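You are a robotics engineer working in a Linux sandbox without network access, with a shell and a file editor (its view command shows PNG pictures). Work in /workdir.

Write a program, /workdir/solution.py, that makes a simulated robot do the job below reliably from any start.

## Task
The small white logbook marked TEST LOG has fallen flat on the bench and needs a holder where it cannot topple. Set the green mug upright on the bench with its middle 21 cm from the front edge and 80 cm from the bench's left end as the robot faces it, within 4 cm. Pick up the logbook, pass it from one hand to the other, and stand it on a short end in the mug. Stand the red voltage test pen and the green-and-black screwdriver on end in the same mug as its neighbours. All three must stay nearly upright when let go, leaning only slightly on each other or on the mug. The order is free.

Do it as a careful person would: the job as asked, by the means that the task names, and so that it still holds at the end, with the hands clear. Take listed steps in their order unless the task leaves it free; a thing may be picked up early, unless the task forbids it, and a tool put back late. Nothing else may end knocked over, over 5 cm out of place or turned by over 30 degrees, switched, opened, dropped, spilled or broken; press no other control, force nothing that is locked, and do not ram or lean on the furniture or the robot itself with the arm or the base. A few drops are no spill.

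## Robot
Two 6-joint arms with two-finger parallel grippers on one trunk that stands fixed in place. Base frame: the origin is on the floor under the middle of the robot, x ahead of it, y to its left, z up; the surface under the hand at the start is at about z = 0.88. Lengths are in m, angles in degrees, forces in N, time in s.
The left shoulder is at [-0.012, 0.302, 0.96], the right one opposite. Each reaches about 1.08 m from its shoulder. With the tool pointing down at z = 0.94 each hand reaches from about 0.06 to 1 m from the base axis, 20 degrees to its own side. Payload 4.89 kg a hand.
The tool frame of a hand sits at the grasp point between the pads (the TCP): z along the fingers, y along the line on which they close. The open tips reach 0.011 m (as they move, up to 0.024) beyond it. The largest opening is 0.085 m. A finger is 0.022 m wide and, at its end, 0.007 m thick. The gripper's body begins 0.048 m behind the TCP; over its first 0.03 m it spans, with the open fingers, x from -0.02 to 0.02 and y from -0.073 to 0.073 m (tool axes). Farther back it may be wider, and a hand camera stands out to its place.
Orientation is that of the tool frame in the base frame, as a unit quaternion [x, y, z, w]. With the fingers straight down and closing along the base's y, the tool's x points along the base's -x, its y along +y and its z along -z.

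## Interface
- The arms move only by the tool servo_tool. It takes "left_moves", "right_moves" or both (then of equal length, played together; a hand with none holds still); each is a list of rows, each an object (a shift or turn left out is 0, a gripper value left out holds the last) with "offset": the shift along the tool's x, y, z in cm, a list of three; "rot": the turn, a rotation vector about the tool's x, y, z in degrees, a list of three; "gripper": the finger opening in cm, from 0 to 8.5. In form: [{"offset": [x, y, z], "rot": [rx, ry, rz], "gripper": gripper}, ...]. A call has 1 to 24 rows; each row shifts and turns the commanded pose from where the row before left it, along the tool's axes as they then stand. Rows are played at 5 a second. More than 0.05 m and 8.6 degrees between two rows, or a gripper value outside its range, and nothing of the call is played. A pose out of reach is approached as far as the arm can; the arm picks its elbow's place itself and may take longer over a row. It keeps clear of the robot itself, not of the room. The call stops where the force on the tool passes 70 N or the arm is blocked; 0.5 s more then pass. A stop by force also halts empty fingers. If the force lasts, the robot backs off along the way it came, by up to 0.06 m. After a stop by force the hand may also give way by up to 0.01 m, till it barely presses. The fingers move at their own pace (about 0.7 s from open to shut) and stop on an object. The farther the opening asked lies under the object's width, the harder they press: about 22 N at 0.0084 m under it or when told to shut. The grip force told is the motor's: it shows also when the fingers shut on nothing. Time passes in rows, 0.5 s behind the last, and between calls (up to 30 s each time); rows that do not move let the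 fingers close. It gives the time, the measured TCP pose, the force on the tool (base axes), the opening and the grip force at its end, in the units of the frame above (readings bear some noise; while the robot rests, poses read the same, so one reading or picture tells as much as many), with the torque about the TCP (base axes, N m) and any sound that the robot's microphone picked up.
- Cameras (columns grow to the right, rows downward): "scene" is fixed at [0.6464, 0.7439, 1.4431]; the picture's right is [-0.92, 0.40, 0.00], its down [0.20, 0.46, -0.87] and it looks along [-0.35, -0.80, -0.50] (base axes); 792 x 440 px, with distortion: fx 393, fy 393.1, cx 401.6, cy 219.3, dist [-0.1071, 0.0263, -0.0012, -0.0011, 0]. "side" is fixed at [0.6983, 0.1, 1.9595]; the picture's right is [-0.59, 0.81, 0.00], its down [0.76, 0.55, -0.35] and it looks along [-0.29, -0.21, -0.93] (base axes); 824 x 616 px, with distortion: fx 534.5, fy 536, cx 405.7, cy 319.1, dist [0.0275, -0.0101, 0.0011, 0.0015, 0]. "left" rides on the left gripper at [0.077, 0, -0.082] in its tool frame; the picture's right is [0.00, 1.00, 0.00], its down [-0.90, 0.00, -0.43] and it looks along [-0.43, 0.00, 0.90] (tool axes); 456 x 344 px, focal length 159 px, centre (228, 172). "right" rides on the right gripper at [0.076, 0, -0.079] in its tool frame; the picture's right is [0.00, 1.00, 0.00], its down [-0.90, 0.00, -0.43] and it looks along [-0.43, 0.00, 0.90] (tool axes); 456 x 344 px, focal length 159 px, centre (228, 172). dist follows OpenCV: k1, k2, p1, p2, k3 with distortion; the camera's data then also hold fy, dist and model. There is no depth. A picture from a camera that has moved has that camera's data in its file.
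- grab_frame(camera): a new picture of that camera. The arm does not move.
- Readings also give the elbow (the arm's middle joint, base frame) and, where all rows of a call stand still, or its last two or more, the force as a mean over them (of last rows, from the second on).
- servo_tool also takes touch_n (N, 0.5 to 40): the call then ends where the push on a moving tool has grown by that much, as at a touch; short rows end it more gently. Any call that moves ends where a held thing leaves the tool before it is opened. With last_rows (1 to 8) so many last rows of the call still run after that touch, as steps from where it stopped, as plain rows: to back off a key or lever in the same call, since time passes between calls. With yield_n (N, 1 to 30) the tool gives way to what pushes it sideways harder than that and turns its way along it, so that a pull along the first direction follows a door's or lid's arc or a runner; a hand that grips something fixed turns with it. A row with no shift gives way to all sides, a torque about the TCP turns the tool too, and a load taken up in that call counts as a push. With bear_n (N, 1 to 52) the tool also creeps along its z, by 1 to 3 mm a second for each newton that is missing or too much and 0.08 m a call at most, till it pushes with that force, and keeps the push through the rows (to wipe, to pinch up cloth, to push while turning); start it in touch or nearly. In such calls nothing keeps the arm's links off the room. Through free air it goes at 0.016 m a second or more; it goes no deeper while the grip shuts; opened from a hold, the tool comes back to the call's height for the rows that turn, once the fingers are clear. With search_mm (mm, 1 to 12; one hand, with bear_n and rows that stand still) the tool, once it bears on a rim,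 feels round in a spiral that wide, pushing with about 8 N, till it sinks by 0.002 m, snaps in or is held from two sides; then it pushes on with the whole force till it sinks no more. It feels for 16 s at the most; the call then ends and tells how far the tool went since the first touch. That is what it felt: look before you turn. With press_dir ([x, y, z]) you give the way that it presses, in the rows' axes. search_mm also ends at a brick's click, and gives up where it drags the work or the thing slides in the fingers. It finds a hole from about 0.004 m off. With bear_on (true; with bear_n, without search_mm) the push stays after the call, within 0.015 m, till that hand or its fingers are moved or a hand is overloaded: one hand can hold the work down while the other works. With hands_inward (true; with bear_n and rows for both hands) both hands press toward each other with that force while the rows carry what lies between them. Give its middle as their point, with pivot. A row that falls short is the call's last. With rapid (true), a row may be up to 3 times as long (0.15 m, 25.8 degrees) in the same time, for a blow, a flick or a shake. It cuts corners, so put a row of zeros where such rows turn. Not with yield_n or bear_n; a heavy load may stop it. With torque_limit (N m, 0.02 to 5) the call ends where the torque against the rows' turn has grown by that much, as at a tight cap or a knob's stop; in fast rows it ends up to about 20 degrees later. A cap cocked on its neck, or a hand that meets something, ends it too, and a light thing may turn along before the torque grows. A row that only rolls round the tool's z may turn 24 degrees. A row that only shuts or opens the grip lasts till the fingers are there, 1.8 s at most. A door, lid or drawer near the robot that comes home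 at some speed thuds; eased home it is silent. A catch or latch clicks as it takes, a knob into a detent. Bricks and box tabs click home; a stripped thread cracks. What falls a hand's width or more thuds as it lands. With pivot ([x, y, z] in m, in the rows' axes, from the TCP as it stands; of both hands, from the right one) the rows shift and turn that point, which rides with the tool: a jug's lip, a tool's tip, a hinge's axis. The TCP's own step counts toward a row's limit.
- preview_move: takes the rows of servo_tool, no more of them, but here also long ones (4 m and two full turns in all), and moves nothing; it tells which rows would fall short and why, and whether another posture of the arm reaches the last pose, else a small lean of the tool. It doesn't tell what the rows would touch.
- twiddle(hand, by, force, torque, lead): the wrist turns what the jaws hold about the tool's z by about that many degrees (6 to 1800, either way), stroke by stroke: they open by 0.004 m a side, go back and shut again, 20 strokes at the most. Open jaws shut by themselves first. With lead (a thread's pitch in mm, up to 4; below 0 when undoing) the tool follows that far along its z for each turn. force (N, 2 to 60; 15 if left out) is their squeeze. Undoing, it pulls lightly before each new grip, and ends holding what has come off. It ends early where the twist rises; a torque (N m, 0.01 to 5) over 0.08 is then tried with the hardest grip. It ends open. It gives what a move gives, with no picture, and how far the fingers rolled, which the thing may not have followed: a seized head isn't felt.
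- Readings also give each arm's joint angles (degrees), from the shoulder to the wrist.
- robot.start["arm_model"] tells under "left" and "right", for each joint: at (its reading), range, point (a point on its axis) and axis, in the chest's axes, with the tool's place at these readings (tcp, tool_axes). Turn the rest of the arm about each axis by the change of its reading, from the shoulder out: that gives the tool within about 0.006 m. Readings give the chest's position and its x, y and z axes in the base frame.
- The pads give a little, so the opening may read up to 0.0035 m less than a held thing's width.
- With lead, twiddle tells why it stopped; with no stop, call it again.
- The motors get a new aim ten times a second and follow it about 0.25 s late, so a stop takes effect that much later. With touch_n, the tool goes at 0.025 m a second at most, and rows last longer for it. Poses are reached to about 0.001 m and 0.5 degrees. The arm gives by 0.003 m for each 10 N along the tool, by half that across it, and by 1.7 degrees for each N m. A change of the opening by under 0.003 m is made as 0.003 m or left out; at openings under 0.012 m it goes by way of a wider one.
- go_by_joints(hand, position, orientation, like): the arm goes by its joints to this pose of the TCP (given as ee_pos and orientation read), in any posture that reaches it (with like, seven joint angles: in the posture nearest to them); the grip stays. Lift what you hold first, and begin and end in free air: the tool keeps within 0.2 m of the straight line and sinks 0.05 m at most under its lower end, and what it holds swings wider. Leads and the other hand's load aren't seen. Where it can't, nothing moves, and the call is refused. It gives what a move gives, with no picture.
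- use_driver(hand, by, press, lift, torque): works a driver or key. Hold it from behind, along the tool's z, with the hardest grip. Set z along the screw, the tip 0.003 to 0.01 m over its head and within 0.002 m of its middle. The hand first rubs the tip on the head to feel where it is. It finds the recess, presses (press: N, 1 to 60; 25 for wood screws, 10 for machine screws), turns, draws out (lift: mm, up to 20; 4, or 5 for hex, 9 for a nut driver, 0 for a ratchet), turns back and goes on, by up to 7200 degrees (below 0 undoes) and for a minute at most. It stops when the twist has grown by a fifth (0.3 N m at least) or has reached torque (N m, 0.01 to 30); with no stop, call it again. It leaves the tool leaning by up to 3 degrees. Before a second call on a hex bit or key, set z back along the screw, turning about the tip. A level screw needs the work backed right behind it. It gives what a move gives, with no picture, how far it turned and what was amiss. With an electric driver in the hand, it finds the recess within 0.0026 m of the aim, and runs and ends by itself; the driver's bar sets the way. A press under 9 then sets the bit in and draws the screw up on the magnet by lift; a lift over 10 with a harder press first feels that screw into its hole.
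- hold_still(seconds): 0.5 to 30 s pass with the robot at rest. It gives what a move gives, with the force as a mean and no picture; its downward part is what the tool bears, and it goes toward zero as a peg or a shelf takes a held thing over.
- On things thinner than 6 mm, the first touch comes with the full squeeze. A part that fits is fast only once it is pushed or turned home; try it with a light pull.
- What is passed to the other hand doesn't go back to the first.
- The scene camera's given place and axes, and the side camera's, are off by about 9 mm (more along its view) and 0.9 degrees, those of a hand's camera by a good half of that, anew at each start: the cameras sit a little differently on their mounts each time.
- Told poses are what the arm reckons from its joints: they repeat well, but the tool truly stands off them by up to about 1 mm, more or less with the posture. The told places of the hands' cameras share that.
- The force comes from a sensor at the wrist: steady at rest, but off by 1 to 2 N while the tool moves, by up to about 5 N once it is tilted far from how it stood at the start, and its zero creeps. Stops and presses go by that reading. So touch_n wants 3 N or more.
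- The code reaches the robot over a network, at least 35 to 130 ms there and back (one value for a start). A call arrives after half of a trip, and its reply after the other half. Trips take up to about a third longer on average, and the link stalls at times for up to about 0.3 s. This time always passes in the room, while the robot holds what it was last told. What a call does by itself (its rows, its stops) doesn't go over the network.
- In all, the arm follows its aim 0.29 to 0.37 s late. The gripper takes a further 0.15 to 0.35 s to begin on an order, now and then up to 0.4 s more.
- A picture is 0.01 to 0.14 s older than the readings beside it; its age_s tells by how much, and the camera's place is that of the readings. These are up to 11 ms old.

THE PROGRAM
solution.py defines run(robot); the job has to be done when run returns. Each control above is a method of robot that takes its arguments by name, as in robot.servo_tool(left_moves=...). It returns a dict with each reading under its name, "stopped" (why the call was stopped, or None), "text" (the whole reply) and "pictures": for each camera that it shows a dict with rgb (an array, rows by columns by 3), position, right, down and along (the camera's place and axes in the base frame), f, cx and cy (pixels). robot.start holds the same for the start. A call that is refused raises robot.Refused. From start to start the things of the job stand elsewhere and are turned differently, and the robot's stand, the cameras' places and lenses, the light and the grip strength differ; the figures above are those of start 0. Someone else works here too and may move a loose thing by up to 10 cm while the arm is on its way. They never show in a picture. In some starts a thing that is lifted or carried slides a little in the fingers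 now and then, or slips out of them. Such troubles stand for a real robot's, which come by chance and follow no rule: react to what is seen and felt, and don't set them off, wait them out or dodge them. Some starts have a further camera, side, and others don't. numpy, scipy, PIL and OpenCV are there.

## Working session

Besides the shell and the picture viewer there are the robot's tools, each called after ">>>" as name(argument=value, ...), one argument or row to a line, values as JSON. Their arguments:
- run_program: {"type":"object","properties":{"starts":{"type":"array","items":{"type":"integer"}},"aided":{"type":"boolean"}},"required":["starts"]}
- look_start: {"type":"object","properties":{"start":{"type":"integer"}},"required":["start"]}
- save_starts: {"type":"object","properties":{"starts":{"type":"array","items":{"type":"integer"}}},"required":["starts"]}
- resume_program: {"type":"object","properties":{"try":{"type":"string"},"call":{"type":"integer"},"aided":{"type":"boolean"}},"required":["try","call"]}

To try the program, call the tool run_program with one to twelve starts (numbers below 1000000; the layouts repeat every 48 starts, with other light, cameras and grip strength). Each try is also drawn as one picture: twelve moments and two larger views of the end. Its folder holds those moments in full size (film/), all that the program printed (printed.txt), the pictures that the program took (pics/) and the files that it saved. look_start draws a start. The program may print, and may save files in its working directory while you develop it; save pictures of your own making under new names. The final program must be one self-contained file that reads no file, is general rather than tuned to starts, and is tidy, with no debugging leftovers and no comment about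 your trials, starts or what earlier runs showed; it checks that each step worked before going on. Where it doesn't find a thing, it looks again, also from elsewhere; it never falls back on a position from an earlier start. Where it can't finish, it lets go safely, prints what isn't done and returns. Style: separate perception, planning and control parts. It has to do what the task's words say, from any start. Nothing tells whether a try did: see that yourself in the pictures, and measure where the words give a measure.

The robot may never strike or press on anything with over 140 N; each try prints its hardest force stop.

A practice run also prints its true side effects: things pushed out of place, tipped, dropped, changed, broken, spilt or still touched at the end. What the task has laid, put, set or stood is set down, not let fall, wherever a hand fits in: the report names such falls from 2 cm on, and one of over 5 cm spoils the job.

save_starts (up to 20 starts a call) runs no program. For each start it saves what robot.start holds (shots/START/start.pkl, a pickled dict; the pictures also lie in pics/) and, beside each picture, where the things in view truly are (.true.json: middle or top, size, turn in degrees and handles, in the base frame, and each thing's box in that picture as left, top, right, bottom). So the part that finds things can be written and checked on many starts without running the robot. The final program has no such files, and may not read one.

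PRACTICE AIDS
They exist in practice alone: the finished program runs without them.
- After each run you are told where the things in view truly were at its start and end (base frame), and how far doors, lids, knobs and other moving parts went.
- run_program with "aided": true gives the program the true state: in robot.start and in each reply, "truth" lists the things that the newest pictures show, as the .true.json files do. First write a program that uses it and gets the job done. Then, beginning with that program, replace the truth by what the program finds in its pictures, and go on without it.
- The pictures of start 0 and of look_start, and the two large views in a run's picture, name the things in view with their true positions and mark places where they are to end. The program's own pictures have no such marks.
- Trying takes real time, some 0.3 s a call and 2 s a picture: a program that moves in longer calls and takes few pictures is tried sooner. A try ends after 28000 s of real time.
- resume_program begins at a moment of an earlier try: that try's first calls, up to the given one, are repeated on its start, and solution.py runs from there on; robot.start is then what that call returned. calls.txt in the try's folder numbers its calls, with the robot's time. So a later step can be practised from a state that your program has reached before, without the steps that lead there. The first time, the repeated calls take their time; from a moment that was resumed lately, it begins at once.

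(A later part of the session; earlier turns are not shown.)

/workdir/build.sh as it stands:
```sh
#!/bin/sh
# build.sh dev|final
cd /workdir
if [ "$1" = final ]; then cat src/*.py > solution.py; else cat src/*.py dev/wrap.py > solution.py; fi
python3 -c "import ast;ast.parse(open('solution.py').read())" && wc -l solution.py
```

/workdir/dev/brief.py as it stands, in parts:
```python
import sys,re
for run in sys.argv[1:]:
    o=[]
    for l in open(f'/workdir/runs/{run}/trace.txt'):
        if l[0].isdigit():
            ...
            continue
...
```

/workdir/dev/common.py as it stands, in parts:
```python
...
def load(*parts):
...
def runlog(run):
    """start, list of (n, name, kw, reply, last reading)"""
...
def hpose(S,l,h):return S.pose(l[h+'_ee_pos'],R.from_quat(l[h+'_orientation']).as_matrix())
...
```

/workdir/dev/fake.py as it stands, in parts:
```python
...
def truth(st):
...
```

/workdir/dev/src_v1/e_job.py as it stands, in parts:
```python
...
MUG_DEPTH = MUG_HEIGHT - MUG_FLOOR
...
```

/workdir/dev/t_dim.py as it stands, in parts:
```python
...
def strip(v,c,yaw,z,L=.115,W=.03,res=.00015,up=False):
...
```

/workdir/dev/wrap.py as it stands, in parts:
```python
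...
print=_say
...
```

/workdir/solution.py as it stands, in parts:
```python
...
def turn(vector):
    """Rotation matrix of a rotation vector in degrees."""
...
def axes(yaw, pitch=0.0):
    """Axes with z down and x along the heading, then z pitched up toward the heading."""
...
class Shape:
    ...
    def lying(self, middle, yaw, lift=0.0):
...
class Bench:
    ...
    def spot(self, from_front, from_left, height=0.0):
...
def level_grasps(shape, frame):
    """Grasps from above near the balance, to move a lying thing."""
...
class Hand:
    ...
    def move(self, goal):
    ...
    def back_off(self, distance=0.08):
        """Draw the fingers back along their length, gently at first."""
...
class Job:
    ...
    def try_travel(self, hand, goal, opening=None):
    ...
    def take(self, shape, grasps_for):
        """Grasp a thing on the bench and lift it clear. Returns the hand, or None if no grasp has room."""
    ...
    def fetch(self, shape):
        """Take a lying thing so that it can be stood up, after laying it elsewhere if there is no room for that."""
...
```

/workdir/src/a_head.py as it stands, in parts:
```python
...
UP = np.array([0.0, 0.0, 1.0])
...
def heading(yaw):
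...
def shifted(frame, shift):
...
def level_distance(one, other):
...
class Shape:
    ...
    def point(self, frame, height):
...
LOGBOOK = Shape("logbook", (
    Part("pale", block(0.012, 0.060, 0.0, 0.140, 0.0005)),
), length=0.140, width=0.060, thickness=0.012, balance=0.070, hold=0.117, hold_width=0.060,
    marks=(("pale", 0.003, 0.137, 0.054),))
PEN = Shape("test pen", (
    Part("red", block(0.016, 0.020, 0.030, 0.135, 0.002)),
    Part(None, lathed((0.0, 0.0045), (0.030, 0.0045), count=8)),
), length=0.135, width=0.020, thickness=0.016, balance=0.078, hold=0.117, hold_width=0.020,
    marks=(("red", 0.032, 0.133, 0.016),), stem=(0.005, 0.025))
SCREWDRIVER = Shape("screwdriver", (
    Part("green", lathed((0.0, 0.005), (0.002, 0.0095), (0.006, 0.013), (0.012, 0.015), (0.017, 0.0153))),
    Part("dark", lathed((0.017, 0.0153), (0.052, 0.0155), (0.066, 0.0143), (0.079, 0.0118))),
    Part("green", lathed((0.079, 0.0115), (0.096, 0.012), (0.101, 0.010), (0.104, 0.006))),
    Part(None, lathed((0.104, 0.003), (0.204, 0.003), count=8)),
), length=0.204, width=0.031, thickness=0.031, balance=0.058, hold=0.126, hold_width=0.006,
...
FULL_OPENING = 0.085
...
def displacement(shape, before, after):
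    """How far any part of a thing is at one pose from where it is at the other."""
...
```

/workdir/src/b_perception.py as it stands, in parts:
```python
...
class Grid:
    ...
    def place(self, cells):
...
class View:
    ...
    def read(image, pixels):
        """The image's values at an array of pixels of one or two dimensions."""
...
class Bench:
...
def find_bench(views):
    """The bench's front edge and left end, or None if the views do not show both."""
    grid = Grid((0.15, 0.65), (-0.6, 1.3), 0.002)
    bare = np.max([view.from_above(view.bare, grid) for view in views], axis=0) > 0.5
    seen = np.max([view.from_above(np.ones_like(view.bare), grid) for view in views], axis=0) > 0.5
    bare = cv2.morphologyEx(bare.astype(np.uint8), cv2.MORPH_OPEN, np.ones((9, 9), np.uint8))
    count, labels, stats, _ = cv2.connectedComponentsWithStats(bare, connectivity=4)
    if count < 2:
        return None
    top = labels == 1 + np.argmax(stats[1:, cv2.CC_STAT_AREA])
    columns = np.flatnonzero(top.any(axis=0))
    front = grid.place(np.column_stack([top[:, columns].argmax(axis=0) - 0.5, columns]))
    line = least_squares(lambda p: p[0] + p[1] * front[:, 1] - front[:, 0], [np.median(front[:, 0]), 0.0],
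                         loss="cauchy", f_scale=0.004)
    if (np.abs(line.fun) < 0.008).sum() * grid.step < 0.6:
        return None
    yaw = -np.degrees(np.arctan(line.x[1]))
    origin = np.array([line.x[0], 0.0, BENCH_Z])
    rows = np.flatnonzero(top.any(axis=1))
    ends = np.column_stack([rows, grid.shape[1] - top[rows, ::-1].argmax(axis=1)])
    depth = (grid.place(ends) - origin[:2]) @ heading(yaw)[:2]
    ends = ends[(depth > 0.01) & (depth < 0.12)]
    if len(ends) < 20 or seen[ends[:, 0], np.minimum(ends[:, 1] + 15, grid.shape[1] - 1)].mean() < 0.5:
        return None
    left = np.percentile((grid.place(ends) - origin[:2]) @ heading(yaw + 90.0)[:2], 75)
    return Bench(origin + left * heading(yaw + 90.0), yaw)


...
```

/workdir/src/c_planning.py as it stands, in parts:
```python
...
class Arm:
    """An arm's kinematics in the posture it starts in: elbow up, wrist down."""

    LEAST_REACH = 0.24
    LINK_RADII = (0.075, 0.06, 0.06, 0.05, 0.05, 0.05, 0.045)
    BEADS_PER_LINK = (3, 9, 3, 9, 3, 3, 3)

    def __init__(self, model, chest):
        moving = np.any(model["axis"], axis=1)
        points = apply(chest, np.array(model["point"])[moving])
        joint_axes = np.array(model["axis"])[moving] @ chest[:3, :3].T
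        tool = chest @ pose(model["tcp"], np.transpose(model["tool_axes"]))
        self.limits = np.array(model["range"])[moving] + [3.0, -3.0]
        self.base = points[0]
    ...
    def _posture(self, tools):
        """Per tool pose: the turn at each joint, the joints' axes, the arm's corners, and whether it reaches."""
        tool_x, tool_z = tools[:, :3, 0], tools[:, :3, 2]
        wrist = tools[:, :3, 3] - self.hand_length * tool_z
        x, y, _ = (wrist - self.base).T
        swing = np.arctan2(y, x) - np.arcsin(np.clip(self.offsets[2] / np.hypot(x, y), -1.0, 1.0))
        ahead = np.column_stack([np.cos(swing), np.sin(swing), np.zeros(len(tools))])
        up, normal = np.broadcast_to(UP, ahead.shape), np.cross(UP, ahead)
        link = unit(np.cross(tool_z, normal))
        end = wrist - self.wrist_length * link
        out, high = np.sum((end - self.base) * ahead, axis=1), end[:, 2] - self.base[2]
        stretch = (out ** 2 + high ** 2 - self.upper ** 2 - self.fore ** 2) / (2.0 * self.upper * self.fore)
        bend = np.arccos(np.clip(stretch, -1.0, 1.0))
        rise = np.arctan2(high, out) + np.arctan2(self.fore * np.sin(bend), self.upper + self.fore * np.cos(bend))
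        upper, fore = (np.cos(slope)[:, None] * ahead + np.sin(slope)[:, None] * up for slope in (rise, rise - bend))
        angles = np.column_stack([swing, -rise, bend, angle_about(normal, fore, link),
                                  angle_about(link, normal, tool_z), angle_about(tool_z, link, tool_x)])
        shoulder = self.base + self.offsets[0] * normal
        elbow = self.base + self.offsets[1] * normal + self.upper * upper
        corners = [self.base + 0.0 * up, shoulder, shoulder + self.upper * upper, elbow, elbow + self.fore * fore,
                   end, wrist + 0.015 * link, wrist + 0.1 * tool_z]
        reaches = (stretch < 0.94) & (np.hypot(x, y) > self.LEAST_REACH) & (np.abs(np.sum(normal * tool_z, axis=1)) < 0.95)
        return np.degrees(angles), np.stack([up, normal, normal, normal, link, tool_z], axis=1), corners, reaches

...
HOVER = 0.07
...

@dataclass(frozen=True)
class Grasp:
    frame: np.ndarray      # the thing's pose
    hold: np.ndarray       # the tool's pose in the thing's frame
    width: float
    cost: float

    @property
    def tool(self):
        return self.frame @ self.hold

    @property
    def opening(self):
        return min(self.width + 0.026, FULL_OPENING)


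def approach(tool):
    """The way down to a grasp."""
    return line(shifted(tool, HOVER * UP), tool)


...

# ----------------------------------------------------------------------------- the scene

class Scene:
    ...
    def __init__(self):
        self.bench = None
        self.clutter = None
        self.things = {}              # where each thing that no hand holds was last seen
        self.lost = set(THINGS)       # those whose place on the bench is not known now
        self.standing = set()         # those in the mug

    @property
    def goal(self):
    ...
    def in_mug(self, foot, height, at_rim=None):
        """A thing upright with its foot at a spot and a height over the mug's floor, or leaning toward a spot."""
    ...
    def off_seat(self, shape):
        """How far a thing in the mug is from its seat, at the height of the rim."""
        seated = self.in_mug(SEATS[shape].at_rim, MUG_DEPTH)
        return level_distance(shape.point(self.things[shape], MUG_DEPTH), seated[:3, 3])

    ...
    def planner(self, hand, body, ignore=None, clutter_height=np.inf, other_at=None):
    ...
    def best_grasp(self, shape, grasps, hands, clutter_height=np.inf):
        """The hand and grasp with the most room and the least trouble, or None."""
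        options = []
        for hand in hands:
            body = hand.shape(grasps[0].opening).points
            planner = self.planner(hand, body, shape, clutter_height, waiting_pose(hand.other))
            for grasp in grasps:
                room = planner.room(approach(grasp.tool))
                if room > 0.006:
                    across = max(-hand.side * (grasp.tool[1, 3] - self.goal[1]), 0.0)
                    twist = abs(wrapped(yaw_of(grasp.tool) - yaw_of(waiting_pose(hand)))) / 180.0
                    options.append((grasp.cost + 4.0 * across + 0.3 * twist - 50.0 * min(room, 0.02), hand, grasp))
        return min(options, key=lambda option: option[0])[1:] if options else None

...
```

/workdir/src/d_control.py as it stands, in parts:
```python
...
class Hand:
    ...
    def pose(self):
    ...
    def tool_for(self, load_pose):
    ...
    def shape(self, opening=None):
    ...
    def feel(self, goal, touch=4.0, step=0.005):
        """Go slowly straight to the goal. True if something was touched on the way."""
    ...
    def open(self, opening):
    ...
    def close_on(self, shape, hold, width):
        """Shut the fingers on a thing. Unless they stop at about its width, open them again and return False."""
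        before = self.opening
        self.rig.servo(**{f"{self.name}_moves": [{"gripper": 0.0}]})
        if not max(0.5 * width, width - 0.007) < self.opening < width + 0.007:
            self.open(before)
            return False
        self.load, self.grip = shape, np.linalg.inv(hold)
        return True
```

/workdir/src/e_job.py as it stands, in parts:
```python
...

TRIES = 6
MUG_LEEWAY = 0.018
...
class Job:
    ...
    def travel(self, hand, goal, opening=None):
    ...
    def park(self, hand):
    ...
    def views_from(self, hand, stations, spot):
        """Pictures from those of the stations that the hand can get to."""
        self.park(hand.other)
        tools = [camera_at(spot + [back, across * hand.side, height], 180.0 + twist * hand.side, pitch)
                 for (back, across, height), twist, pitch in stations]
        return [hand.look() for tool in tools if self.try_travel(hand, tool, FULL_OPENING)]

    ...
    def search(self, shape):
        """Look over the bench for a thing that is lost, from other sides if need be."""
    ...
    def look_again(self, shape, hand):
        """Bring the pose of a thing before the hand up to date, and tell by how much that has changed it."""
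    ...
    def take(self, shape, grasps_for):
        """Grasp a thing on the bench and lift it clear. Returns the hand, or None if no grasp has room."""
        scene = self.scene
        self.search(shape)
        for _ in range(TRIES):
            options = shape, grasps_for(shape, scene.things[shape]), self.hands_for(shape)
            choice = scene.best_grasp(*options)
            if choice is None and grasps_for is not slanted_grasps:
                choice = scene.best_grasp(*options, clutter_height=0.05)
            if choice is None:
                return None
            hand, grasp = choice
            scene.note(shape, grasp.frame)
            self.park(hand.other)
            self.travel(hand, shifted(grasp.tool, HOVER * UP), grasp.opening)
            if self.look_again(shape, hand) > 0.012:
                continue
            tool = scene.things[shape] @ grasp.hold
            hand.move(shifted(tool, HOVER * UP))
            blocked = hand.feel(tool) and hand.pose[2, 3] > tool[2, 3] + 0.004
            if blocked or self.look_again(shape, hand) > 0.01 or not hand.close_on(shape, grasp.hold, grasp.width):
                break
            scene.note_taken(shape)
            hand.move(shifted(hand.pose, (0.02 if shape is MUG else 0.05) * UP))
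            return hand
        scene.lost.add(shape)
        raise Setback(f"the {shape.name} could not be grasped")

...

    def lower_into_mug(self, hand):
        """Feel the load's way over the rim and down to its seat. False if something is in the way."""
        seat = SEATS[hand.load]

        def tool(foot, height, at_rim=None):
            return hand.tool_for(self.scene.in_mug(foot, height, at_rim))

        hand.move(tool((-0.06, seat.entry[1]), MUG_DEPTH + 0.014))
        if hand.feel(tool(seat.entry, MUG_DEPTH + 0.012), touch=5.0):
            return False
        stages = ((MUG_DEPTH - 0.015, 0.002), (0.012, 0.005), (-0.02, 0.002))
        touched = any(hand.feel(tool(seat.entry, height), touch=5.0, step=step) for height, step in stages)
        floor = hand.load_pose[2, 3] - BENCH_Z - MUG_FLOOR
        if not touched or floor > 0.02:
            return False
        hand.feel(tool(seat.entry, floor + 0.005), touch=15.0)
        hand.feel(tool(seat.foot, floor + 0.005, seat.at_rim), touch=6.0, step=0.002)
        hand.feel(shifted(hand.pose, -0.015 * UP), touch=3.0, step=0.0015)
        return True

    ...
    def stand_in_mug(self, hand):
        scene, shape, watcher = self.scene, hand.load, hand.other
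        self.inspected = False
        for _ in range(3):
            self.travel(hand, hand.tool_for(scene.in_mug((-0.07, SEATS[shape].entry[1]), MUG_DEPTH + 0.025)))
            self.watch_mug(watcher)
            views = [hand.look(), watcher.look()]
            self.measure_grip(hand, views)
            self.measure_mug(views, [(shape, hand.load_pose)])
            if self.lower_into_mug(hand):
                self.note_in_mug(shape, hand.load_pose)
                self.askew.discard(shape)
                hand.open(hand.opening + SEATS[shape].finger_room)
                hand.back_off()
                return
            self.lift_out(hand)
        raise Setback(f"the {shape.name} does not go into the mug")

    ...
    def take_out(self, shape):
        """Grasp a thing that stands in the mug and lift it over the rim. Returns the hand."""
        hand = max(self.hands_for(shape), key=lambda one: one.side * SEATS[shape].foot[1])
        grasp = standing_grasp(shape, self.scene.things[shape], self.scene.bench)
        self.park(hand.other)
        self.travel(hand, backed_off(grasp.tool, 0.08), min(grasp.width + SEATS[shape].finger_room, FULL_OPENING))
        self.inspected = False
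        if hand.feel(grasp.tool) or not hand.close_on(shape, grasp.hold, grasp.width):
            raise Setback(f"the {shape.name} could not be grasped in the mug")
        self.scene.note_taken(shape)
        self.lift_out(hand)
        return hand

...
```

```bash
cd /workdir; python3 - <<'EOF'
def sub(f,a,b):
    s=open(f).read();assert s.count(a)==1,(f,a,s.count(a));open(f,'w').write(s.replace(a,b))
b='src/b_perception.py';c='src/c_planning.py';d='src/d_control.py';e='src/e_job.py'
sub(b,'''    left = np.percentile((grid.place(ends) - origin[:2]) @ heading(yaw + 90.0)[:2], 75)
    return Bench(origin + left * heading(yaw + 90.0), yaw)''','''    lefts = (grid.place(ends) - origin[:2]) @ heading(yaw + 90.0)[:2]
    left = np.percentile(lefts, 75)
    straight = (np.abs(lefts - left) < 0.005).sum() * grid.step > 0.03
    return Bench(origin + left * heading(yaw + 90.0), yaw) if straight else None''')
# elbow limit
sub(c,'''    LEAST_REACH = 0.24
''','''    LEAST_REACH = 0.24
    ELBOW_BENDS = (20.0, 155.0)
''')
sub(c,'''        reaches = (stretch < 0.94) & (np.hypot(x, y) > self.LEAST_REACH) & (np.abs(np.sum(normal * tool_z, axis=1)) < 0.95)
''','''        least, most = np.radians(self.ELBOW_BENDS)
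        reaches = ((bend > least) & (bend < most) & (np.hypot(x, y) > self.LEAST_REACH)
                   & (np.abs(np.sum(normal * tool_z, axis=1)) < 0.95))
''')
# seats
s=open(c).read();i=s.index('@dataclass(frozen=True)\nclass Seat');j=s.index('# ----------------------------------------------------------------------------- the scene')
s=s[:i]+'''@dataclass(frozen=True)
class Seat:
    """A thing's place in the mug. Spots are (toward the bench's back, toward its left) from the mug's axis."""
    entry: tuple
    foot: tuple
    at_rim: tuple


# Per thing its usual seat, and one to try if the way down to that is blocked.
SEATS = {
    LOGBOOK: (Seat(entry=(0.0, 0.0), foot=(0.0105, 0.0), at_rim=(0.0105, 0.0)),),
    PEN: (Seat(entry=(-0.010, 0.010), foot=(-0.0075, 0.0135), at_rim=(-0.004, 0.0215)),
          Seat(entry=(-0.018, 0.004), foot=(-0.011, 0.0135), at_rim=(-0.012, 0.018))),
    SCREWDRIVER: (Seat(entry=(-0.0135, -0.008), foot=(-0.013, -0.009), at_rim=(-0.011, -0.016)),
                  Seat(entry=(-0.012, -0.012), foot=(-0.012, -0.011), at_rim=(-0.011, -0.016))),
}
FINGER_ROOM = {LOGBOOK: 0.024, PEN: 0.014, SCREWDRIVER: 0.024}      # by how much the fingers may open at a seat


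'''+s[j:]
open(c,'w').write(s)
sub(c,'''        """How far a thing in the mug is from its seat, at the height of the rim."""
        seated = self.in_mug(SEATS[shape].at_rim, MUG_DEPTH)
        return level_distance(shape.point(self.things[shape], MUG_DEPTH), seated[:3, 3])''','''        """How far a thing in the mug is from its seat, at the height of the rim."""
        at_rim = shape.point(self.things[shape], MUG_DEPTH)
        return min(level_distance(at_rim, self.in_mug(seat.at_rim, MUG_DEPTH)[:3, 3]) for seat in SEATS[shape])''')
sub(c,'''        self.standing = set()         # those in the mug
''','''        self.standing = set()         # those in the mug
        self.failed_grasps = []       # (hand, tool pose) pairs that are not to be tried again
''')
sub(c,'''            for grasp in grasps:
                room = planner.room(approach(grasp.tool))
                if room > 0.006:''','''            failed = [tool for one, tool in self.failed_grasps if one is hand]
            for grasp in grasps:
                room = planner.room(approach(grasp.tool))
                if room > 0.006 and not any(displacement(hand.shape(), grasp.tool, tool) < 0.015 for tool in failed):''')
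sub(d,"if not max(0.5 * width, width - 0.007) < self.opening < width + 0.007:","if not max(0.5 * width, width - 0.007) < self.opening < width + 0.009:")
sub(e,'TRIES = 6','TRIES = 10')
sub(e,'''            self.park(hand.other)
            self.travel(hand, shifted(grasp.tool, HOVER * UP), grasp.opening)
''','''            self.park(hand.other)
            scene.failed_grasps.append((hand, grasp.tool))
            self.travel(hand, shifted(grasp.tool, HOVER * UP), grasp.opening)
''')
sub(e,'''            blocked = hand.feel(tool) and hand.pose[2, 3] > tool[2, 3] + 0.004
            if blocked or self.look_again(shape, hand) > 0.01 or not hand.close_on(shape, grasp.hold, grasp.width):
                break
''','''            hand.feel(tool)
            short = np.linalg.norm(hand.pose[:3, 3] - tool[:3, 3]) > 0.004
            if short or self.look_again(shape, hand) > 0.01 or not hand.close_on(shape, grasp.hold, grasp.width):
                break
            scene.failed_grasps.pop()
''')
sub(e,'''    def lower_into_mug(self, hand):
        """Feel the load's way over the rim and down to its seat. False if something is in the way."""
        seat = SEATS[hand.load]

''','''    def lower_into_mug(self, hand, seat):
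        """Feel the load's way over the rim and down to a seat. False if it does not come to rest on the mug's floor."""
''')
sub(e,"if not touched or floor > 0.02:","if not touched or floor > 0.012:")
sub(e,'''        for _ in range(3):
            self.travel(hand, hand.tool_for(scene.in_mug((-0.07, SEATS[shape].entry[1]), MUG_DEPTH + 0.025)))''','''        for seat in itertools.islice(itertools.cycle(SEATS[shape]), 4):
            self.travel(hand, hand.tool_for(scene.in_mug((-0.07, seat.entry[1]), MUG_DEPTH + 0.025)))''')
sub(e,"self.lower_into_mug(hand):","self.lower_into_mug(hand, seat):")
sub(e,"hand.open(hand.opening + SEATS[shape].finger_room)","hand.open(hand.opening + FINGER_ROOM[shape])")
sub(e,"one.side * SEATS[shape].foot[1])","one.side * SEATS[shape][0].foot[1])")
sub(e,"min(grasp.width + SEATS[shape].finger_room, FULL_OPENING)","min(grasp.width + FINGER_ROOM[shape], FULL_OPENING)")
EOF
cat > dev/t1.py <<'EOF'
from common import *
import os,re
# height of the tool at the floor touch, against the nominal
for r in sorted(glob.glob('runs/01[0]_start*')):
    o=[];L=open(r+'/trace.txt').read().split('\n')
    for i,l in enumerate(L):
        if 'lower_into_mug' in l and 'stopped' in l:
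            m=re.search(r'\[(.*?)\] w(\S+) F\[(.*?)\]',l);o.append(f"w{float(m[2]):.0f}:z{m[1].split(',')[2].strip()}:F{max(abs(float(x)) for x in m[3].split(',')):.0f}")
    print(r[9:],*o)
EOF
python3 dev/t1.py;  (timeout 550 python3 dev/fake.py 0 20 > v/f1.txt 2>&1 & timeout 550 python3 dev/fake.py 20 40 > v/f2.txt 2>&1; wait); cat v/f[12].txt | grep -cE "scr:[lr](45|32)$";  cat v/f[12].txt | grep -E "Setback|Not done|Error"; grep -c "[lr]0 " v/f[12].txt
```

```text
start13 w60:z1.009:F2 w60:z1.009:F2 w20:z1.014:F2 w20:z1.014:F3 w6:z1.016:F3 w6:z1.017:F3
start14 w60:z1.011:F1 w60:z1.011:F2 w20:z1.014:F2 w20:z1.014:F2 w6:z1.021:F2 w6:z1.022:F2
start15 w60:z1.015:F0 w60:z1.015:F1 w20:z1.017:F3 w20:z1.018:F3 w6:z1.018:F1 w6:z1.019:F1
start16 w60:z1.01:F2 w60:z1.01:F3 w20:z1.017:F4 w20:z1.018:F4 w6:z1.021:F2 w6:z1.022:F2
start17 w60:z1.011:F1 w60:z1.011:F1 w20:z1.014:F1 w20:z1.015:F0 w6:z1.018:F2 w6:z1.018:F2
start18 w60:z1.01:F1 w60:z1.01:F1 w26:z1.013:F1 w26:z1.013:F1 w6:z1.019:F0 w6:z1.02:F1
start19 w60:z1.009:F2 w60:z1.009:F2
start20 w60:z1.01:F5 w60:z1.01:F5 w20:z1.015:F2 w20:z1.016:F2 w6:z1.021:F4 w6:z1.021:F4
start21 w60:z1.01:F1 w60:z1.01:F1 w20:z1.014:F3 w20:z1.014:F4 w6:z1.02:F1 w6:z1.021:F1
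start22 w60:z1.01:F1 w60:z1.01:F1 w20:z1.01:F1 w20:z1.011:F1 w6:z1.021:F1 w6:z1.022:F1
start23 w60:z1.011:F1 w60:z1.011:F1 w20:z1.015:F3 w20:z1.015:F3 w6:z1.021:F1 w6:z1.021:F2
start24 w60:z1.01:F2 w60:z1.01:F2 w20:z1.015:F1 w20:z1.016:F2 w6:z1.02:F1 w6:z1.02:F1
40
v/f1.txt:6
v/f2.txt:8
```

```bash
cd /workdir; cat > dev/hookAB.py <<'EOF'


# ---- dev hook: pen face down, then force a full re-seat
_stand,_inspect,_init=Job.stand,Job.inspect,Job.__init__
def _i(self,robot): _init(self,robot);self.spy=robot;self.rolled=False;self.forced=False
def _s(self,shape):
    if shape is PEN and not self.rolled:
        self.rolled=True
        for k in range(6):
            self.search(PEN)
            tilt=self.spy.truth['voltage test pen']['tilt'];print('pen tilt',tilt)
            if abs(tilt)>150:break
            hand=self.take(PEN,lambda s,f:[g for g in level_grasps(s,f) if g.cost<0.01])
            self.park(hand.other)
            for yaw in (180,0,90,270):
                f=PEN.lying(self.scene.bench.spot(0.17,0.8-0.3*hand.side),yaw,0.022)@pose(rotation=turn([0,0,68]))
                if self.try_travel(hand,hand.tool_for(f)):break
            hand.open(hand.opening+0.012);hand.back_off();self.park(hand)
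    return _stand(self,shape)
def _n(self):
    _inspect(self)
    if len(self.scene.standing)==3 and not self.forced: self.forced=True;self.askew.add(LOGBOOK);print('forced')
Job.stand,Job.inspect,Job.__init__=_s,_n,_i
EOF
./build.sh dev; cat dev/hookAB.py >> solution.py
```

```text
1820 solution.py
```

>>> run_program(
  starts=[23,10],
  aided=true,
)

```text
start 23: the program ran to its end; ended at 828 s after 384 calls; force stops 0; side effects: none; picture: runs/011_start23/film.png
truly, at the start (base frame, m): mug middle [0.509, -0.392, 0.927], turned 20.0 degrees; repair bench top top [0.78, -0.05, 0.88], turned -90.0 degrees; fire test logbook middle [0.487, 0.328, 0.886], turned 180.0 degrees; voltage test pen middle [0.68, 0.318, 0.888], turned 32.0 degrees; cross screwdriver middle [0.642, -0.223, 0.895], turned 134.0 degrees; voltage test pen switch middle [0.638, 0.292, 0.899], turned to -20.0 degrees (shut -20.0, open 20.0)
truly, at the end (base frame, m): mug middle [0.632, 0.058, 0.927], turned 20.0 degrees; repair bench top top [0.78, -0.05, 0.88], turned -90.0 degrees; fire test logbook middle [0.624, 0.052, 0.957], turned 54.0 degrees; voltage test pen middle [0.608, 0.072, 0.955], turned -91.0 degrees; cross screwdriver middle [0.599, 0.042, 0.988], turned 175.0 degrees; penlight cell middle [0.55, 0.61, 0.886], turned 170.0 degrees; guest room remote middle [0.59, 0.68, 0.892], turned -90.0 degrees
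truly, parts that move: voltage test pen switch turns from -20 (shut) to 20 (open) degrees: -20 at the start, -20 to -13.3 on the way, -19.9 at the end; remote battery bay spring contact slides from 0 (shut) to 8 (open) mm: -0 at the start, -0 to -0 on the way, -0 at the end; guest room remote power key slides from 0 (shut) to 3 (open) mm: -0 at the start, -0 to -0 on the way, -0 at the end; guest room smoke alarm test key slides from 0 (shut) to 3 (open) mm: -0 at the start, -0 to -0 on the way, -0 at the end; smoke alarm battery bay spring contact slides from 0 (shut) to 6 (open) mm: -0 at the start, -0 to -0 on the way, -0 at the end; counting scale sample key slides from 0 (shut) to 3 (open) mm: -0 at the start, -0 to -0 on the way, -0 at the end; remote tester switch turns from -20 (shut) to 20 (open) degrees: -20 at the start, -20 to -20 on the way, -20 at the end; hand tool drawer slides from 0 (shut) to 360 (open) mm: 0 at the start, 0 to 0 on the way, 0 at the end
pen tilt 0
pen tilt 0
pen tilt 0
pen tilt 0
pen tilt 90
pen tilt 90
forced
calls 384 time 827.6

start 10: the program ran to its end; ended at 821 s after 392 calls; force stops 0; side effects: none; picture: runs/011_start10/film.png
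truly, at the start (base frame, m): mug middle [0.495, -0.216, 0.927], turned -56.0 degrees; repair bench top top [0.78, 0.0, 0.88], turned -90.0 degrees; fire test logbook middle [0.479, 0.437, 0.886], turned -105.0 degrees; voltage test pen middle [0.624, 0.296, 0.888], turned -160.0 degrees; cross screwdriver middle [0.483, 0.131, 0.895], turned -84.0 degrees; voltage test pen switch middle [0.671, 0.313, 0.899], turned to -20.0 degrees (shut -20.0, open 20.0)
truly, at the end (base frame, m): mug middle [0.622, 0.084, 0.927], turned -57.0 degrees; repair bench top top [0.78, 0.0, 0.88], turned -90.0 degrees; fire test logbook middle [0.621, 0.099, 0.957], turned -52.0 degrees; voltage test pen middle [0.604, 0.119, 0.955], turned -92.0 degrees; cross screwdriver middle [0.595, 0.089, 0.988], turned -178.0 degrees; left hinge screw head middle [0.44, -0.705, 0.935], turned to 0.0 degrees (shut 0.0, open 360.0); penlight cell middle [0.55, 0.66, 0.886], turned 170.0 degrees; remote battery bay spring contact middle [0.566, 0.73, 0.908], slid to -0.0 (shut 0.0, open 0.008)
truly, parts that move: voltage test pen switch turns from -20 (shut) to 20 (open) degrees: -20 at the start, -20 to -19.6 on the way, -19.8 at the end; left hinge screw head turns from 0 (shut) to 360 (open) degrees: 0 at the start, 0 to 0 on the way, 0 at the end; remote battery bay spring contact slides from 0 (shut) to 8 (open) mm: -0 at the start, -0 to -0 on the way, -0 at the end; guest room smoke alarm test key slides from 0 (shut) to 3 (open) mm: -0 at the start, -0 to -0 on the way, -0 at the end; smoke alarm battery bay spring contact slides from 0 (shut) to 6 (open) mm: -0 at the start, -0 to -0 on the way, -0 at the end; guest room hair dryer reset key slides from 0 (shut) to 3 (open) mm: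 -0 at the start, -0 to -0 on the way, -0 at the end; counting scale sample key slides from 0 (shut) to 3 (open) mm: -0 at the start, -0 to -0 on the way, -0 at the end; counting scale zero key slides from 0 (shut) to 3 (open) mm: -0 at the start, -0 to -0 on the way, -0 at the end
pen tilt 0
pen tilt 90
pen tilt 90
pen tilt 90
pen tilt 90
pen tilt 90
forced
Setback: the screwdriver has slipped out of the fingers.
calls 392 time 821.0
```

```bash
cd /workdir; python3 dev/brief.py 011_start{23,10} | sed 's/ f[mlts][0-9]*//g'; grep -B6 -A8 "slipped" runs/011_start10/trace.txt | cut -c1-200;  python3 dev/moves.py 011_start10
```

```text
011_start23 cal cal m(0.86 e1) Hl(0.87 z1 r-0 e2) Hl(0.77 z1 r0 e1) m(0.91 e1) m(0.85 e1) Sl(0.91 1/0 e1) <pen tilt 0> <pen tilt 0> <pen tilt 0> <pen tilt 0> <pen tilt 90> <pen tilt 90> Ht(0.70 z2 r0 e2) m(0.89 e1) m(0.87 e1) Sl(0.96 1/2 e1) St(0.86 8/7 e1) Hs(0.79 z0 r2 e3) m(0.79 e1) m(0.76 e1) Sl(0.84 1/2 e1) St(0.60 7/6 e3) Ss(0.90 1/-3 e4) <forced> Hl(0.70 z-0 r1 e2) m(0.94 e1) m(0.85 e2) Sl(0.93 1/0 e1) Ht(0.69 z2 r-0 e2) m(0.85 e2) m(0.87 e1) Sl(0.93 2/2 e0) St(0.79 6/6 e1) Hs(0.76 z1 r2 e3) m(0.81 e2) m(0.74 e1) Sl(0.87 1/0 e1) St(0.53 4/5 e3) Ss(0.86 1/-3 e3)
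011_start10 cal cal m(0.95 e2) Hl(0.96 z-0 r0 e1) Hl(0.73 z-1 r0 e2) m(0.98 e1) m(0.85 e1) Sl(0.84 1/0 e1) <pen tilt 0> <pen tilt 90> <pen tilt 90> <pen tilt 90> <pen tilt 90> <pen tilt 90> Ht(0.74 z2 r-3 e2) m(0.89 e1) m(0.93 e1) Sl(0.91 0/0 e1) St(0.75 6/-6 e2) Hs(0.85 z0 r2 e3) m(0.82 e1) m(0.85 e1) Sl(0.91 1/0 e1) St(0.77 6/-5 e2) Ss(0.93 5/-2 e4) <forced> STOP 285 t583 R travel<put_down<put_away [0.606, -0.102, 0.927] w0.0 F[-0.1, 1.9, 1.6] stopped in row 15 (right hand): the held thing left the tool; the commanded pose is now the measured one <Setback: the screwdriver has slipped out of the fingers.> m(0.93 e2) Sl(0.90 0/0 e1) St(0.88 6/-5 e3) Hl(0.74 z-2 r0 e1) m(0.95 e2) m(0.89 e1) Sl(0.83 1/0 e1) Ht(0.73 z2 r-4 e2) m(0.89 e2) m(0.91 e1) Sl(0.92 0/0 e1) St(0.70 6/-5 e2) Hs(0.80 z1 r2 e2) m(0.83 e1) m(0.75 e1) Sl(0.81 1/0 e2) St(0.52 8/-5 e6) Ss(0.93 0/-3 e4)
280 t567 R travel<take_out<clear_mug [0.53, 0.075, 1.079] w30.0 F[-1.0, -0.4, -2.0] 
281 t571 R feel<take_out<clear_mug [0.588, 0.08, 1.023] w30.0 F[-1.3, -0.1, -1.6] 
282 t573 R close_on<take_out<clear_mug [0.589, 0.08, 1.023] w6.0 F[-1.7, -0.2, -1.3] 
283 t578 R feel<lift_out<take_out [0.589, 0.07, 1.131] w6.0 F[-1.0, 0.0, -3.2] 
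284 t580 R feel<lift_out<take_out [0.59, 0.071, 1.135] w6.0 F[-1.3, -0.1, -2.9] 
285 t583 R travel<put_down<put_away [0.606, -0.102, 0.927] w0.0 F[-0.1, 1.9, 1.6] stopped in row 15 (right hand): the held thing left the tool; the commanded pose is now the measured one
   Setback: the screwdriver has slipped out of the fingers.
286 t586 R feel<back_off<clear_hands [0.631, -0.102, 0.952] w0.0 F[-0.7, 1.7, 1.4] 
287 t588 R move<back_off<clear_hands [0.662, -0.102, 0.983] w0.0 F[-0.3, 1.6, 1.5] 
288 t591 R travel<park<clear_hands [0.421, -0.48, 1.24] w85.3 F[0.1, 0.6, -0.2] 
289 t594 L views_from<inspect<_n [0.573, 0.149, 1.107] w85.3 F[-1.1, 0.4, 0.2] 
290 grab_frame {'camera': 'left'} look<views_from<inspect
291 t596 L views_from<inspect<_n [0.649, 0.27, 1.074] w85.3 F[-0.1, -0.1, -0.1] 
292 grab_frame {'camera': 'left'} look<views_from<inspect
     measure_mug sup 0.93 err [-0.3, -1.5] true tilt 0 yaw -56.0 age 0
011_start10 pen@229-230 [-1, -4] yaw-1 d0.06
```

```bash
cd /workdir; python3 - <<'EOF'
import sys;sys.path.insert(0,'dev')
from common import *
S=load()
st,log=runlog('011_start10')
for n,name,kw,rep,l in log:
    if 282<=n<=292:
        t=[(t['centre'],t.get('yaw'),t.get('tilt')) for t in rep['truth'] if t['name']=='cross screwdriver']
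        print(n,name,len(kw.get('right_moves',[])),np.round(l['right_ee_pos'],3),np.round(hpose(S,l,'right')[:3,2],2),l['right_gripper_width'],np.round(l['right_ft_torque'],3).tolist(),t)
EOF
grep -n "screwdriver\|285\|284" runs/011_start10/calls.txt | head -5 | cut -c1-300
```

```text
282 servo_tool 1 [0.59 0.08 1.02] [ 0.7   0.07 -0.71] 0.006 [0.01, -0.36, 0.06] [([0.596, 0.083, 0.989], -113.0, 92)]
283 servo_tool 24 [0.59 0.07 1.13] [ 0.7   0.07 -0.71] 0.006 [0.02, -0.32, 0.01] [([0.597, 0.073, 1.097], -115.0, 93)]
284 servo_tool 3 [0.59 0.07 1.14] [ 0.7   0.07 -0.71] 0.006 [0.02, -0.31, 0.02] [([0.597, 0.074, 1.101], -115.0, 93)]
285 servo_tool 15 [ 0.61 -0.1   0.93] [-0.7  -0.   -0.71] 0.0 [-0.21, -0.14, 0.23] [([0.572, -0.097, 0.895], 0.0, 0)]
286 servo_tool 10 [ 0.63 -0.1   0.95] [-0.7  -0.   -0.71] 0.0 [-0.2, -0.19, 0.19] [([0.572, -0.097, 0.895], 0.0, 0)]
287 servo_tool 4 [ 0.66 -0.1   0.98] [-0.7  -0.   -0.71] 0.0 [-0.18, -0.18, 0.18] [([0.572, -0.097, 0.895], 0.0, 0)]
288 servo_tool 15 [ 0.42 -0.48  1.24] [-0.  0. -1.] 0.0853 [-0.08, 0.0, 0.03] [([0.572, -0.097, 0.895], 0.0, 0)]
289 servo_tool 0 [ 0.42 -0.48  1.24] [-0.  0. -1.] 0.0853 [-0.04, -0.01, 0.03] [([0.572, -0.097, 0.895], 0.0, 0)]
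290 grab_frame 0 [ 0.42 -0.48  1.24] [-0.  0. -1.] 0.0853 [-0.04, -0.01, 0.03] [([0.572, -0.097, 0.895], 0.0, 0)]
291 servo_tool 0 [ 0.42 -0.48  1.24] [-0.  0. -1.] 0.0853 [-0.02, -0.09, 0.03] [([0.572, -0.097, 0.895], 0.0, 0)]
292 grab_frame 0 [ 0.42 -0.48  1.24] [-0.  0. -1.] 0.0853 [-0.02, -0.09, 0.03] [([0.572, -0.097, 0.895], 0.0, 0)]
284:284 579.5 s servo_tool
285:285 583.3 s servo_tool
```

```bash
cd /workdir; cat > dev/hookB.py <<'EOF'


# ---- dev hook: pen face down
_stand,_init=Job.stand,Job.__init__
def _i(self,robot): _init(self,robot);self.spy=robot;self.rolled=False
def _s(self,shape):
    if shape is PEN and not self.rolled:
        self.rolled=True
        for k in range(3):
            self.search(PEN)
            tilt=self.spy.truth['voltage test pen']['tilt'];print('pen tilt',tilt)
            if abs(tilt)>150:break
            hand=self.fetch(PEN)
            self.park(hand.other)
            for yaw in (180,150,210,90,270):
                f=pose(self.scene.bench.spot(0.25,0.8-0.25*hand.side,0.006),axes(yaw,-28))
                if self.try_travel(hand,hand.tool_for(f)):break
            hand.open(0.085);hand.move(shifted(hand.pose,0.08*UP));self.park(hand)
    return _stand(self,shape)
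Job.stand,Job.__init__=_s,_i
EOF
./build.sh dev; cat dev/hookB.py >> solution.py
```

```text
1820 solution.py
```

>>> run_program(
  starts=[19,13],
  aided=true,
)

```text
start 19: the program ran to its end; ended at 353 s after 176 calls; force stops 0; side effects: none; picture: runs/012_start19/film.png
truly, at the start (base frame, m): mug middle [0.596, -0.001, 0.927], turned 102.0 degrees; repair bench top top [0.73, -0.05, 0.88], turned -90.0 degrees; fire test logbook middle [0.454, 0.511, 0.886], turned 93.0 degrees; voltage test pen middle [0.538, 0.365, 0.888], turned -13.0 degrees; cross screwdriver middle [0.411, 0.061, 0.895], turned 93.0 degrees; voltage test pen switch middle [0.49, 0.376, 0.899], turned to -20.0 degrees (shut -20.0, open 20.0); guest room smoke alarm test key middle [0.685, 0.55, 0.911], slid to -0.0 (shut 0.0, open 0.003); smoke alarm battery bay spring contact middle [0.732, 0.525, 0.921], slid to -0.0 (shut 0.0, open 0.006); guest room hair dryer reset key middle [0.82, 0.39, 0.953], slid to -0.0 (shut 0.0, open 0.003); penlight cell middle [0.5, 0.61, 0.886], turned 170.0 degrees; guest room smoke alarm middle [0.72, 0.55, 0.899], turned -90.0 degrees; hair dryer fan middle [0.82, 0.422, 0.915], turned to 0.0 degrees (shut 0.0, open 360.0); remote battery bay spring contact middle [0.516, 0.68, 0.908], slid to -0.0 (shut 0.0, open 0.008); cartridge fuse middle [0.69, 0.173, 0.89], turned 78.0 degrees; guest room hair dryer middle [0.873, 0.325, 0.915], turned -90.0 degrees; guest room remote power key middle [0.608, 0.68, 0.899], slid to -0.0 (shut 0.0, open 0.003)
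truly, at the end (base frame, m): mug middle [0.559, 0.065, 0.927], turned 101.0 degrees; repair bench top top [0.73, -0.05, 0.88], turned -90.0 degrees; fire test logbook middle [0.571, 0.047, 0.957], turned 0.0 degrees; voltage test pen middle [0.555, 0.065, 0.954], turned -15.0 degrees; cross screwdriver middle [0.546, 0.037, 0.988], turned 180.0 degrees; penlight cell middle [0.5, 0.61, 0.886], turned 170.0 degrees; remote battery bay spring contact middle [0.516, 0.68, 0.908], slid to -0.0 (shut 0.0, open 0.008); guest room remote middle [0.54, 0.68, 0.892], turned -90.0 degrees; guest room smoke alarm test key middle [0.685, 0.55, 0.911], slid to -0.0 (shut 0.0, open 0.003); amber bulb middle [0.73, -0.53, 0.938], turned 90.0 degrees; dead battery tub middle [0.647, -0.665, 0.918], turned 90.0 degrees; daylight bulb middle [0.73, -0.61, 0.938], turned 90.0 degrees; smoke alarm battery bay spring contact middle [0.732, 0.525, 0.921], slid to -0.0 (shut 0.0, open 0.006)
truly, parts that move: voltage test pen switch turns from -20 (shut) to 20 (open) degrees: -20 at the start, -20 to -19.8 on the way, -19.8 at the end; guest room smoke alarm test key slides from 0 (shut) to 3 (open) mm: -0 at the start, -0 to -0 on the way, -0 at the end; smoke alarm battery bay spring contact slides from 0 (shut) to 6 (open) mm: -0 at the start, -0 to -0 on the way, -0 at the end; guest room hair dryer reset key slides from 0 (shut) to 3 (open) mm: -0 at the start, -0 to -0 on the way, -0 at the end; hair dryer fan turns from 0 (shut) to 360 (open) degrees: 0 at the start, 0 to 0 on the way, 0 at the end; remote battery bay spring contact slides from 0 (shut) to 8 (open) mm: -0 at the start, -0 to -0 on the way, -0 at the end; guest room remote power key slides from 0 (shut) to 3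 (open) mm: -0 at the start, -0 to -0 on the way, -0 at the end; remote tester switch turns from -20 (shut) to 20 (open) degrees: -20 at the start, -20 to -20 on the way, -20 at the end
pen tilt 0
Setback: the test pen has slipped out of the fingers.
calls 176 time 353.5

start 13: the program ran to its end; ended at 413 s after 191 calls; force stops 0; side effects: none; picture: runs/012_start13/film.png
truly, at the start (base frame, m): mug middle [0.381, -0.172, 0.927], turned -90.0 degrees; repair bench top top [0.73, 0.0, 0.88], turned -90.0 degrees; fire test logbook middle [0.52, 0.542, 0.886], turned -136.0 degrees; voltage test pen middle [0.584, 0.26, 0.888], turned -30.0 degrees; cross screwdriver middle [0.43, -0.018, 0.895], turned 16.0 degrees; voltage test pen switch middle [0.54, 0.285, 0.899], turned to -20.0 degrees (shut -20.0, open 20.0); cartridge fuse middle [0.69, 0.216, 0.89], turned 78.0 degrees
truly, at the end (base frame, m): mug middle [0.562, 0.085, 0.927], turned -93.0 degrees; repair bench top top [0.73, 0.0, 0.88], turned -90.0 degrees; fire test logbook middle [0.573, 0.103, 0.957], turned 77.0 degrees; voltage test pen middle [0.552, 0.12, 0.955], turned -5.0 degrees; cross screwdriver middle [0.547, 0.093, 0.988], turned -179.0 degrees; penlight cell middle [0.5, 0.66, 0.886], turned 170.0 degrees; dead battery tub middle [0.647, -0.615, 0.918], turned 90.0 degrees; amber bulb middle [0.73, -0.48, 0.938], turned 90.0 degrees; remote battery bay spring contact middle [0.516, 0.73, 0.908], slid to -0.0 (shut 0.0, open 0.008); daylight bulb middle [0.73, -0.56, 0.938], turned 90.0 degrees; guest room remote middle [0.54, 0.73, 0.892], turned -90.0 degrees
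truly, parts that move: voltage test pen switch turns from -20 (shut) to 20 (open) degrees: -20 at the start, -20 to -19.7 on the way, -19.9 at the end; guest room smoke alarm test key slides from 0 (shut) to 3 (open) mm: -0 at the start, -0 to -0 on the way, -0 at the end; smoke alarm battery bay spring contact slides from 0 (shut) to 6 (open) mm: -0 at the start, -0 to -0 on the way, -0 at the end; remote battery bay spring contact slides from 0 (shut) to 8 (open) mm: -0 at the start, -0 to -0 on the way, -0 at the end; guest room remote power key slides from 0 (shut) to 3 (open) mm: -0 at the start, -0 to -0 on the way, -0 at the end; remote tester switch turns from -20 (shut) to 20 (open) degrees: -20 at the start, -20 to -20 on the way, -20 at the end; guest room hair dryer reset key slides from 0 (shut) to 3 (open) mm: -0 at the start, -0 to -0 on the way, -0 at the end; hair dryer fan turns from 0 (shut) to 360 (open) degrees: 0 at the start, 0 to 0 on the way, 0 at the end
Setback: the logbook could not be grasped.
pen tilt 0
pen tilt 174
calls 191 time 413.0
```

```bash
cd /workdir; python3 dev/brief.py 012_start{19,13} | sed 's/ f[mlts][0-9]*//g'; grep -B3 -A1 "slipped" runs/012_start19/trace.txt | cut -c1-200; grep -A22 "fit_held test" runs/012_start13/trace.txt | cut -c1-150 | grep -v grab;  python3 dev/moves.py 012_start{19,13}
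```

```text
012_start19 cal cal m(0.97 e2) Hl(0.99 z-0 r0 e1) Hl(0.74 z0 r0 e1) m(0.84 e1) m(0.95 e2) Sl(0.89 1/0 e1) <pen tilt 0> STOP 101 t193 L move<take<fetch [0.484, 0.378, 0.959] w0.0 F[1.3, 1.9, 0.9] stopped in row 4 (left hand): the held thing left the tool; the commanded pose is now the measured one <Setback: the test pen has slipped out of the fingers.> m(0.85 e1) Sl(0.94 1/0 e2) Ht(0.97 z0 r-5 e0) m(0.80 e2) m(0.74 e2) Sl(0.95 1/0 e2) St(0.93 4/0 e1) Hs(0.83 z-0 r2 e2) m(0.87 e2) m(0.72 e2) Sl(0.91 0/1 e2) St(0.98 2/0 e2) Ss(0.85 1/-3 e4)
012_start13 cal cal m(0.93 e2) <Setback: the logbook could not be grasped.> Hl(0.98 z1 r0 e2) Hl(0.72 z0 r0 e1) m(0.95 e2) m(0.91 e2) Sl(0.90 0/0 e2) <pen tilt 0> <pen tilt 174> Ht(0.84 z1 r-3 e2) m(0.89 e2) m(0.91 e0) Sl(0.93 2/3 e2) St(0.98 4/1 e2) Hs(0.78 z0 r2 e3) m(0.88 e2) m(0.80 e2) Sl(0.87 0/0 e1) St(0.94 4/5 e3) Ss(0.97 0/-3 e4)
     find test pen err [1.0, -0.3, -0.0] true tilt 0 yaw -13.0 age 0 cpu 0.2
100 t192 L close_on<take<fetch [0.484, 0.378, 0.909] w20.0 F[1.3, 1.3, 0.8] 
101 t193 L move<take<fetch [0.484, 0.378, 0.959] w0.0 F[1.3, 1.9, 0.9] stopped in row 4 (left hand): the held thing left the tool; the commanded pose is now the measured one
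   Setback: the test pen has slipped out of the fingers.
102 t196 L feel<back_off<clear_hands [0.467, 0.382, 0.989] w0.0 F[1.3, 1.2, 0.1] 
     fit_held test pen sup 0.84 lean 2.9 change [-1.5, 0.4, 0.6] [-0.1, -2.8, 0.1] err [1.2, 0.5, -1.3] true tilt 84 yaw 4.0 age 0 cpu 0.1
     measure_mug sup 0.89 err [0.4, -1.5] true tilt 0 yaw -91.0 age 0
147 t312 L move<lower_into_mug<stand_in_mug [0.488, 0.112, 1.117] w20.1 F[-1.1, -0.9, 1.5] 
148 t315 L feel<lower_into_mug<stand_in_mug [0.539, 0.111, 1.116] w20.1 F[-1.3, -1.1, 1.0] 
149 t319 L feel<lower_into_mug<stand_in_mug [0.538, 0.111, 1.089] w20.1 F[-0.4, -0.9, 1.2] 
150 t323 L feel<lower_into_mug<stand_in_mug [0.538, 0.111, 1.027] w20.1 F[-0.7, -1.2, 1.1] 
151 t325 L feel<lower_into_mug<stand_in_mug [0.539, 0.111, 1.014] w20.1 F[-0.7, -1.0, 2.7] stopped in row 10 (left hand): the force on the tool change
152 t327 L feel<lower_into_mug<stand_in_mug [0.539, 0.111, 1.019] w20.1 F[-0.5, -1.1, 0.6] 
153 t331 L feel<lower_into_mug<stand_in_mug [0.545, 0.128, 1.02] w20.1 F[-0.7, -1.6, 1.3] 
154 t333 L feel<lower_into_mug<stand_in_mug [0.545, 0.128, 1.014] w20.1 F[-0.7, -1.5, 2.9] stopped in row 6 (left hand): the force on the tool changed
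155 t334 L open<stand_in_mug<stand [0.545, 0.128, 1.014] w34.1 F[-0.3, -1.4, 2.1] 
156 t337 L feel<back_off<stand_in_mug [0.522, 0.13, 1.041] w34.1 F[-0.5, -1.3, 1.5] 
157 t339 L move<back_off<stand_in_mug [0.494, 0.133, 1.076] w34.1 F[-0.7, -1.1, 1.7] 
158 t343 R travel<park<views_from [0.42, -0.48, 1.239] w84.0 F[0.2, 0.5, 1.1] 
159 t345 L views_from<inspect [0.525, 0.152, 1.107] w85.3 F[-0.6, -0.6, 0.9] 
161 t347 L views_from<inspect [0.6, 0.272, 1.075] w85.3 F[-0.4, -0.1, -0.5] 
     measure_mug sup 0.91 err [-0.4, -0.1] true tilt 0 yaw -93.0 age 0
     fit_standing logbook sup 0.93 lean 2.3 err [0.5, 1.5, -0.6] true tilt 87 yaw 177.0 age 0 cpu 0.0
     fit_standing test pen sup 0.98 lean 4.5 err [-0.6, 1.6, -1.5] true tilt 89 yaw -80.0 age 0 cpu 0.0
163 t350 L travel<park<take [0.419, 0.479, 1.24] w85.3 F[0.1, -0.3, -0.2] 
164 t354 R travel<take<fetch [0.46, -0.011, 0.979] w31.6 F[1.3, -1.9, 0.7] 
012_start19 pen@100-101 [-10, 3] yaw7 d0.08
012_start13 log@57-58 [74, -50] yaw2 d0.11
```

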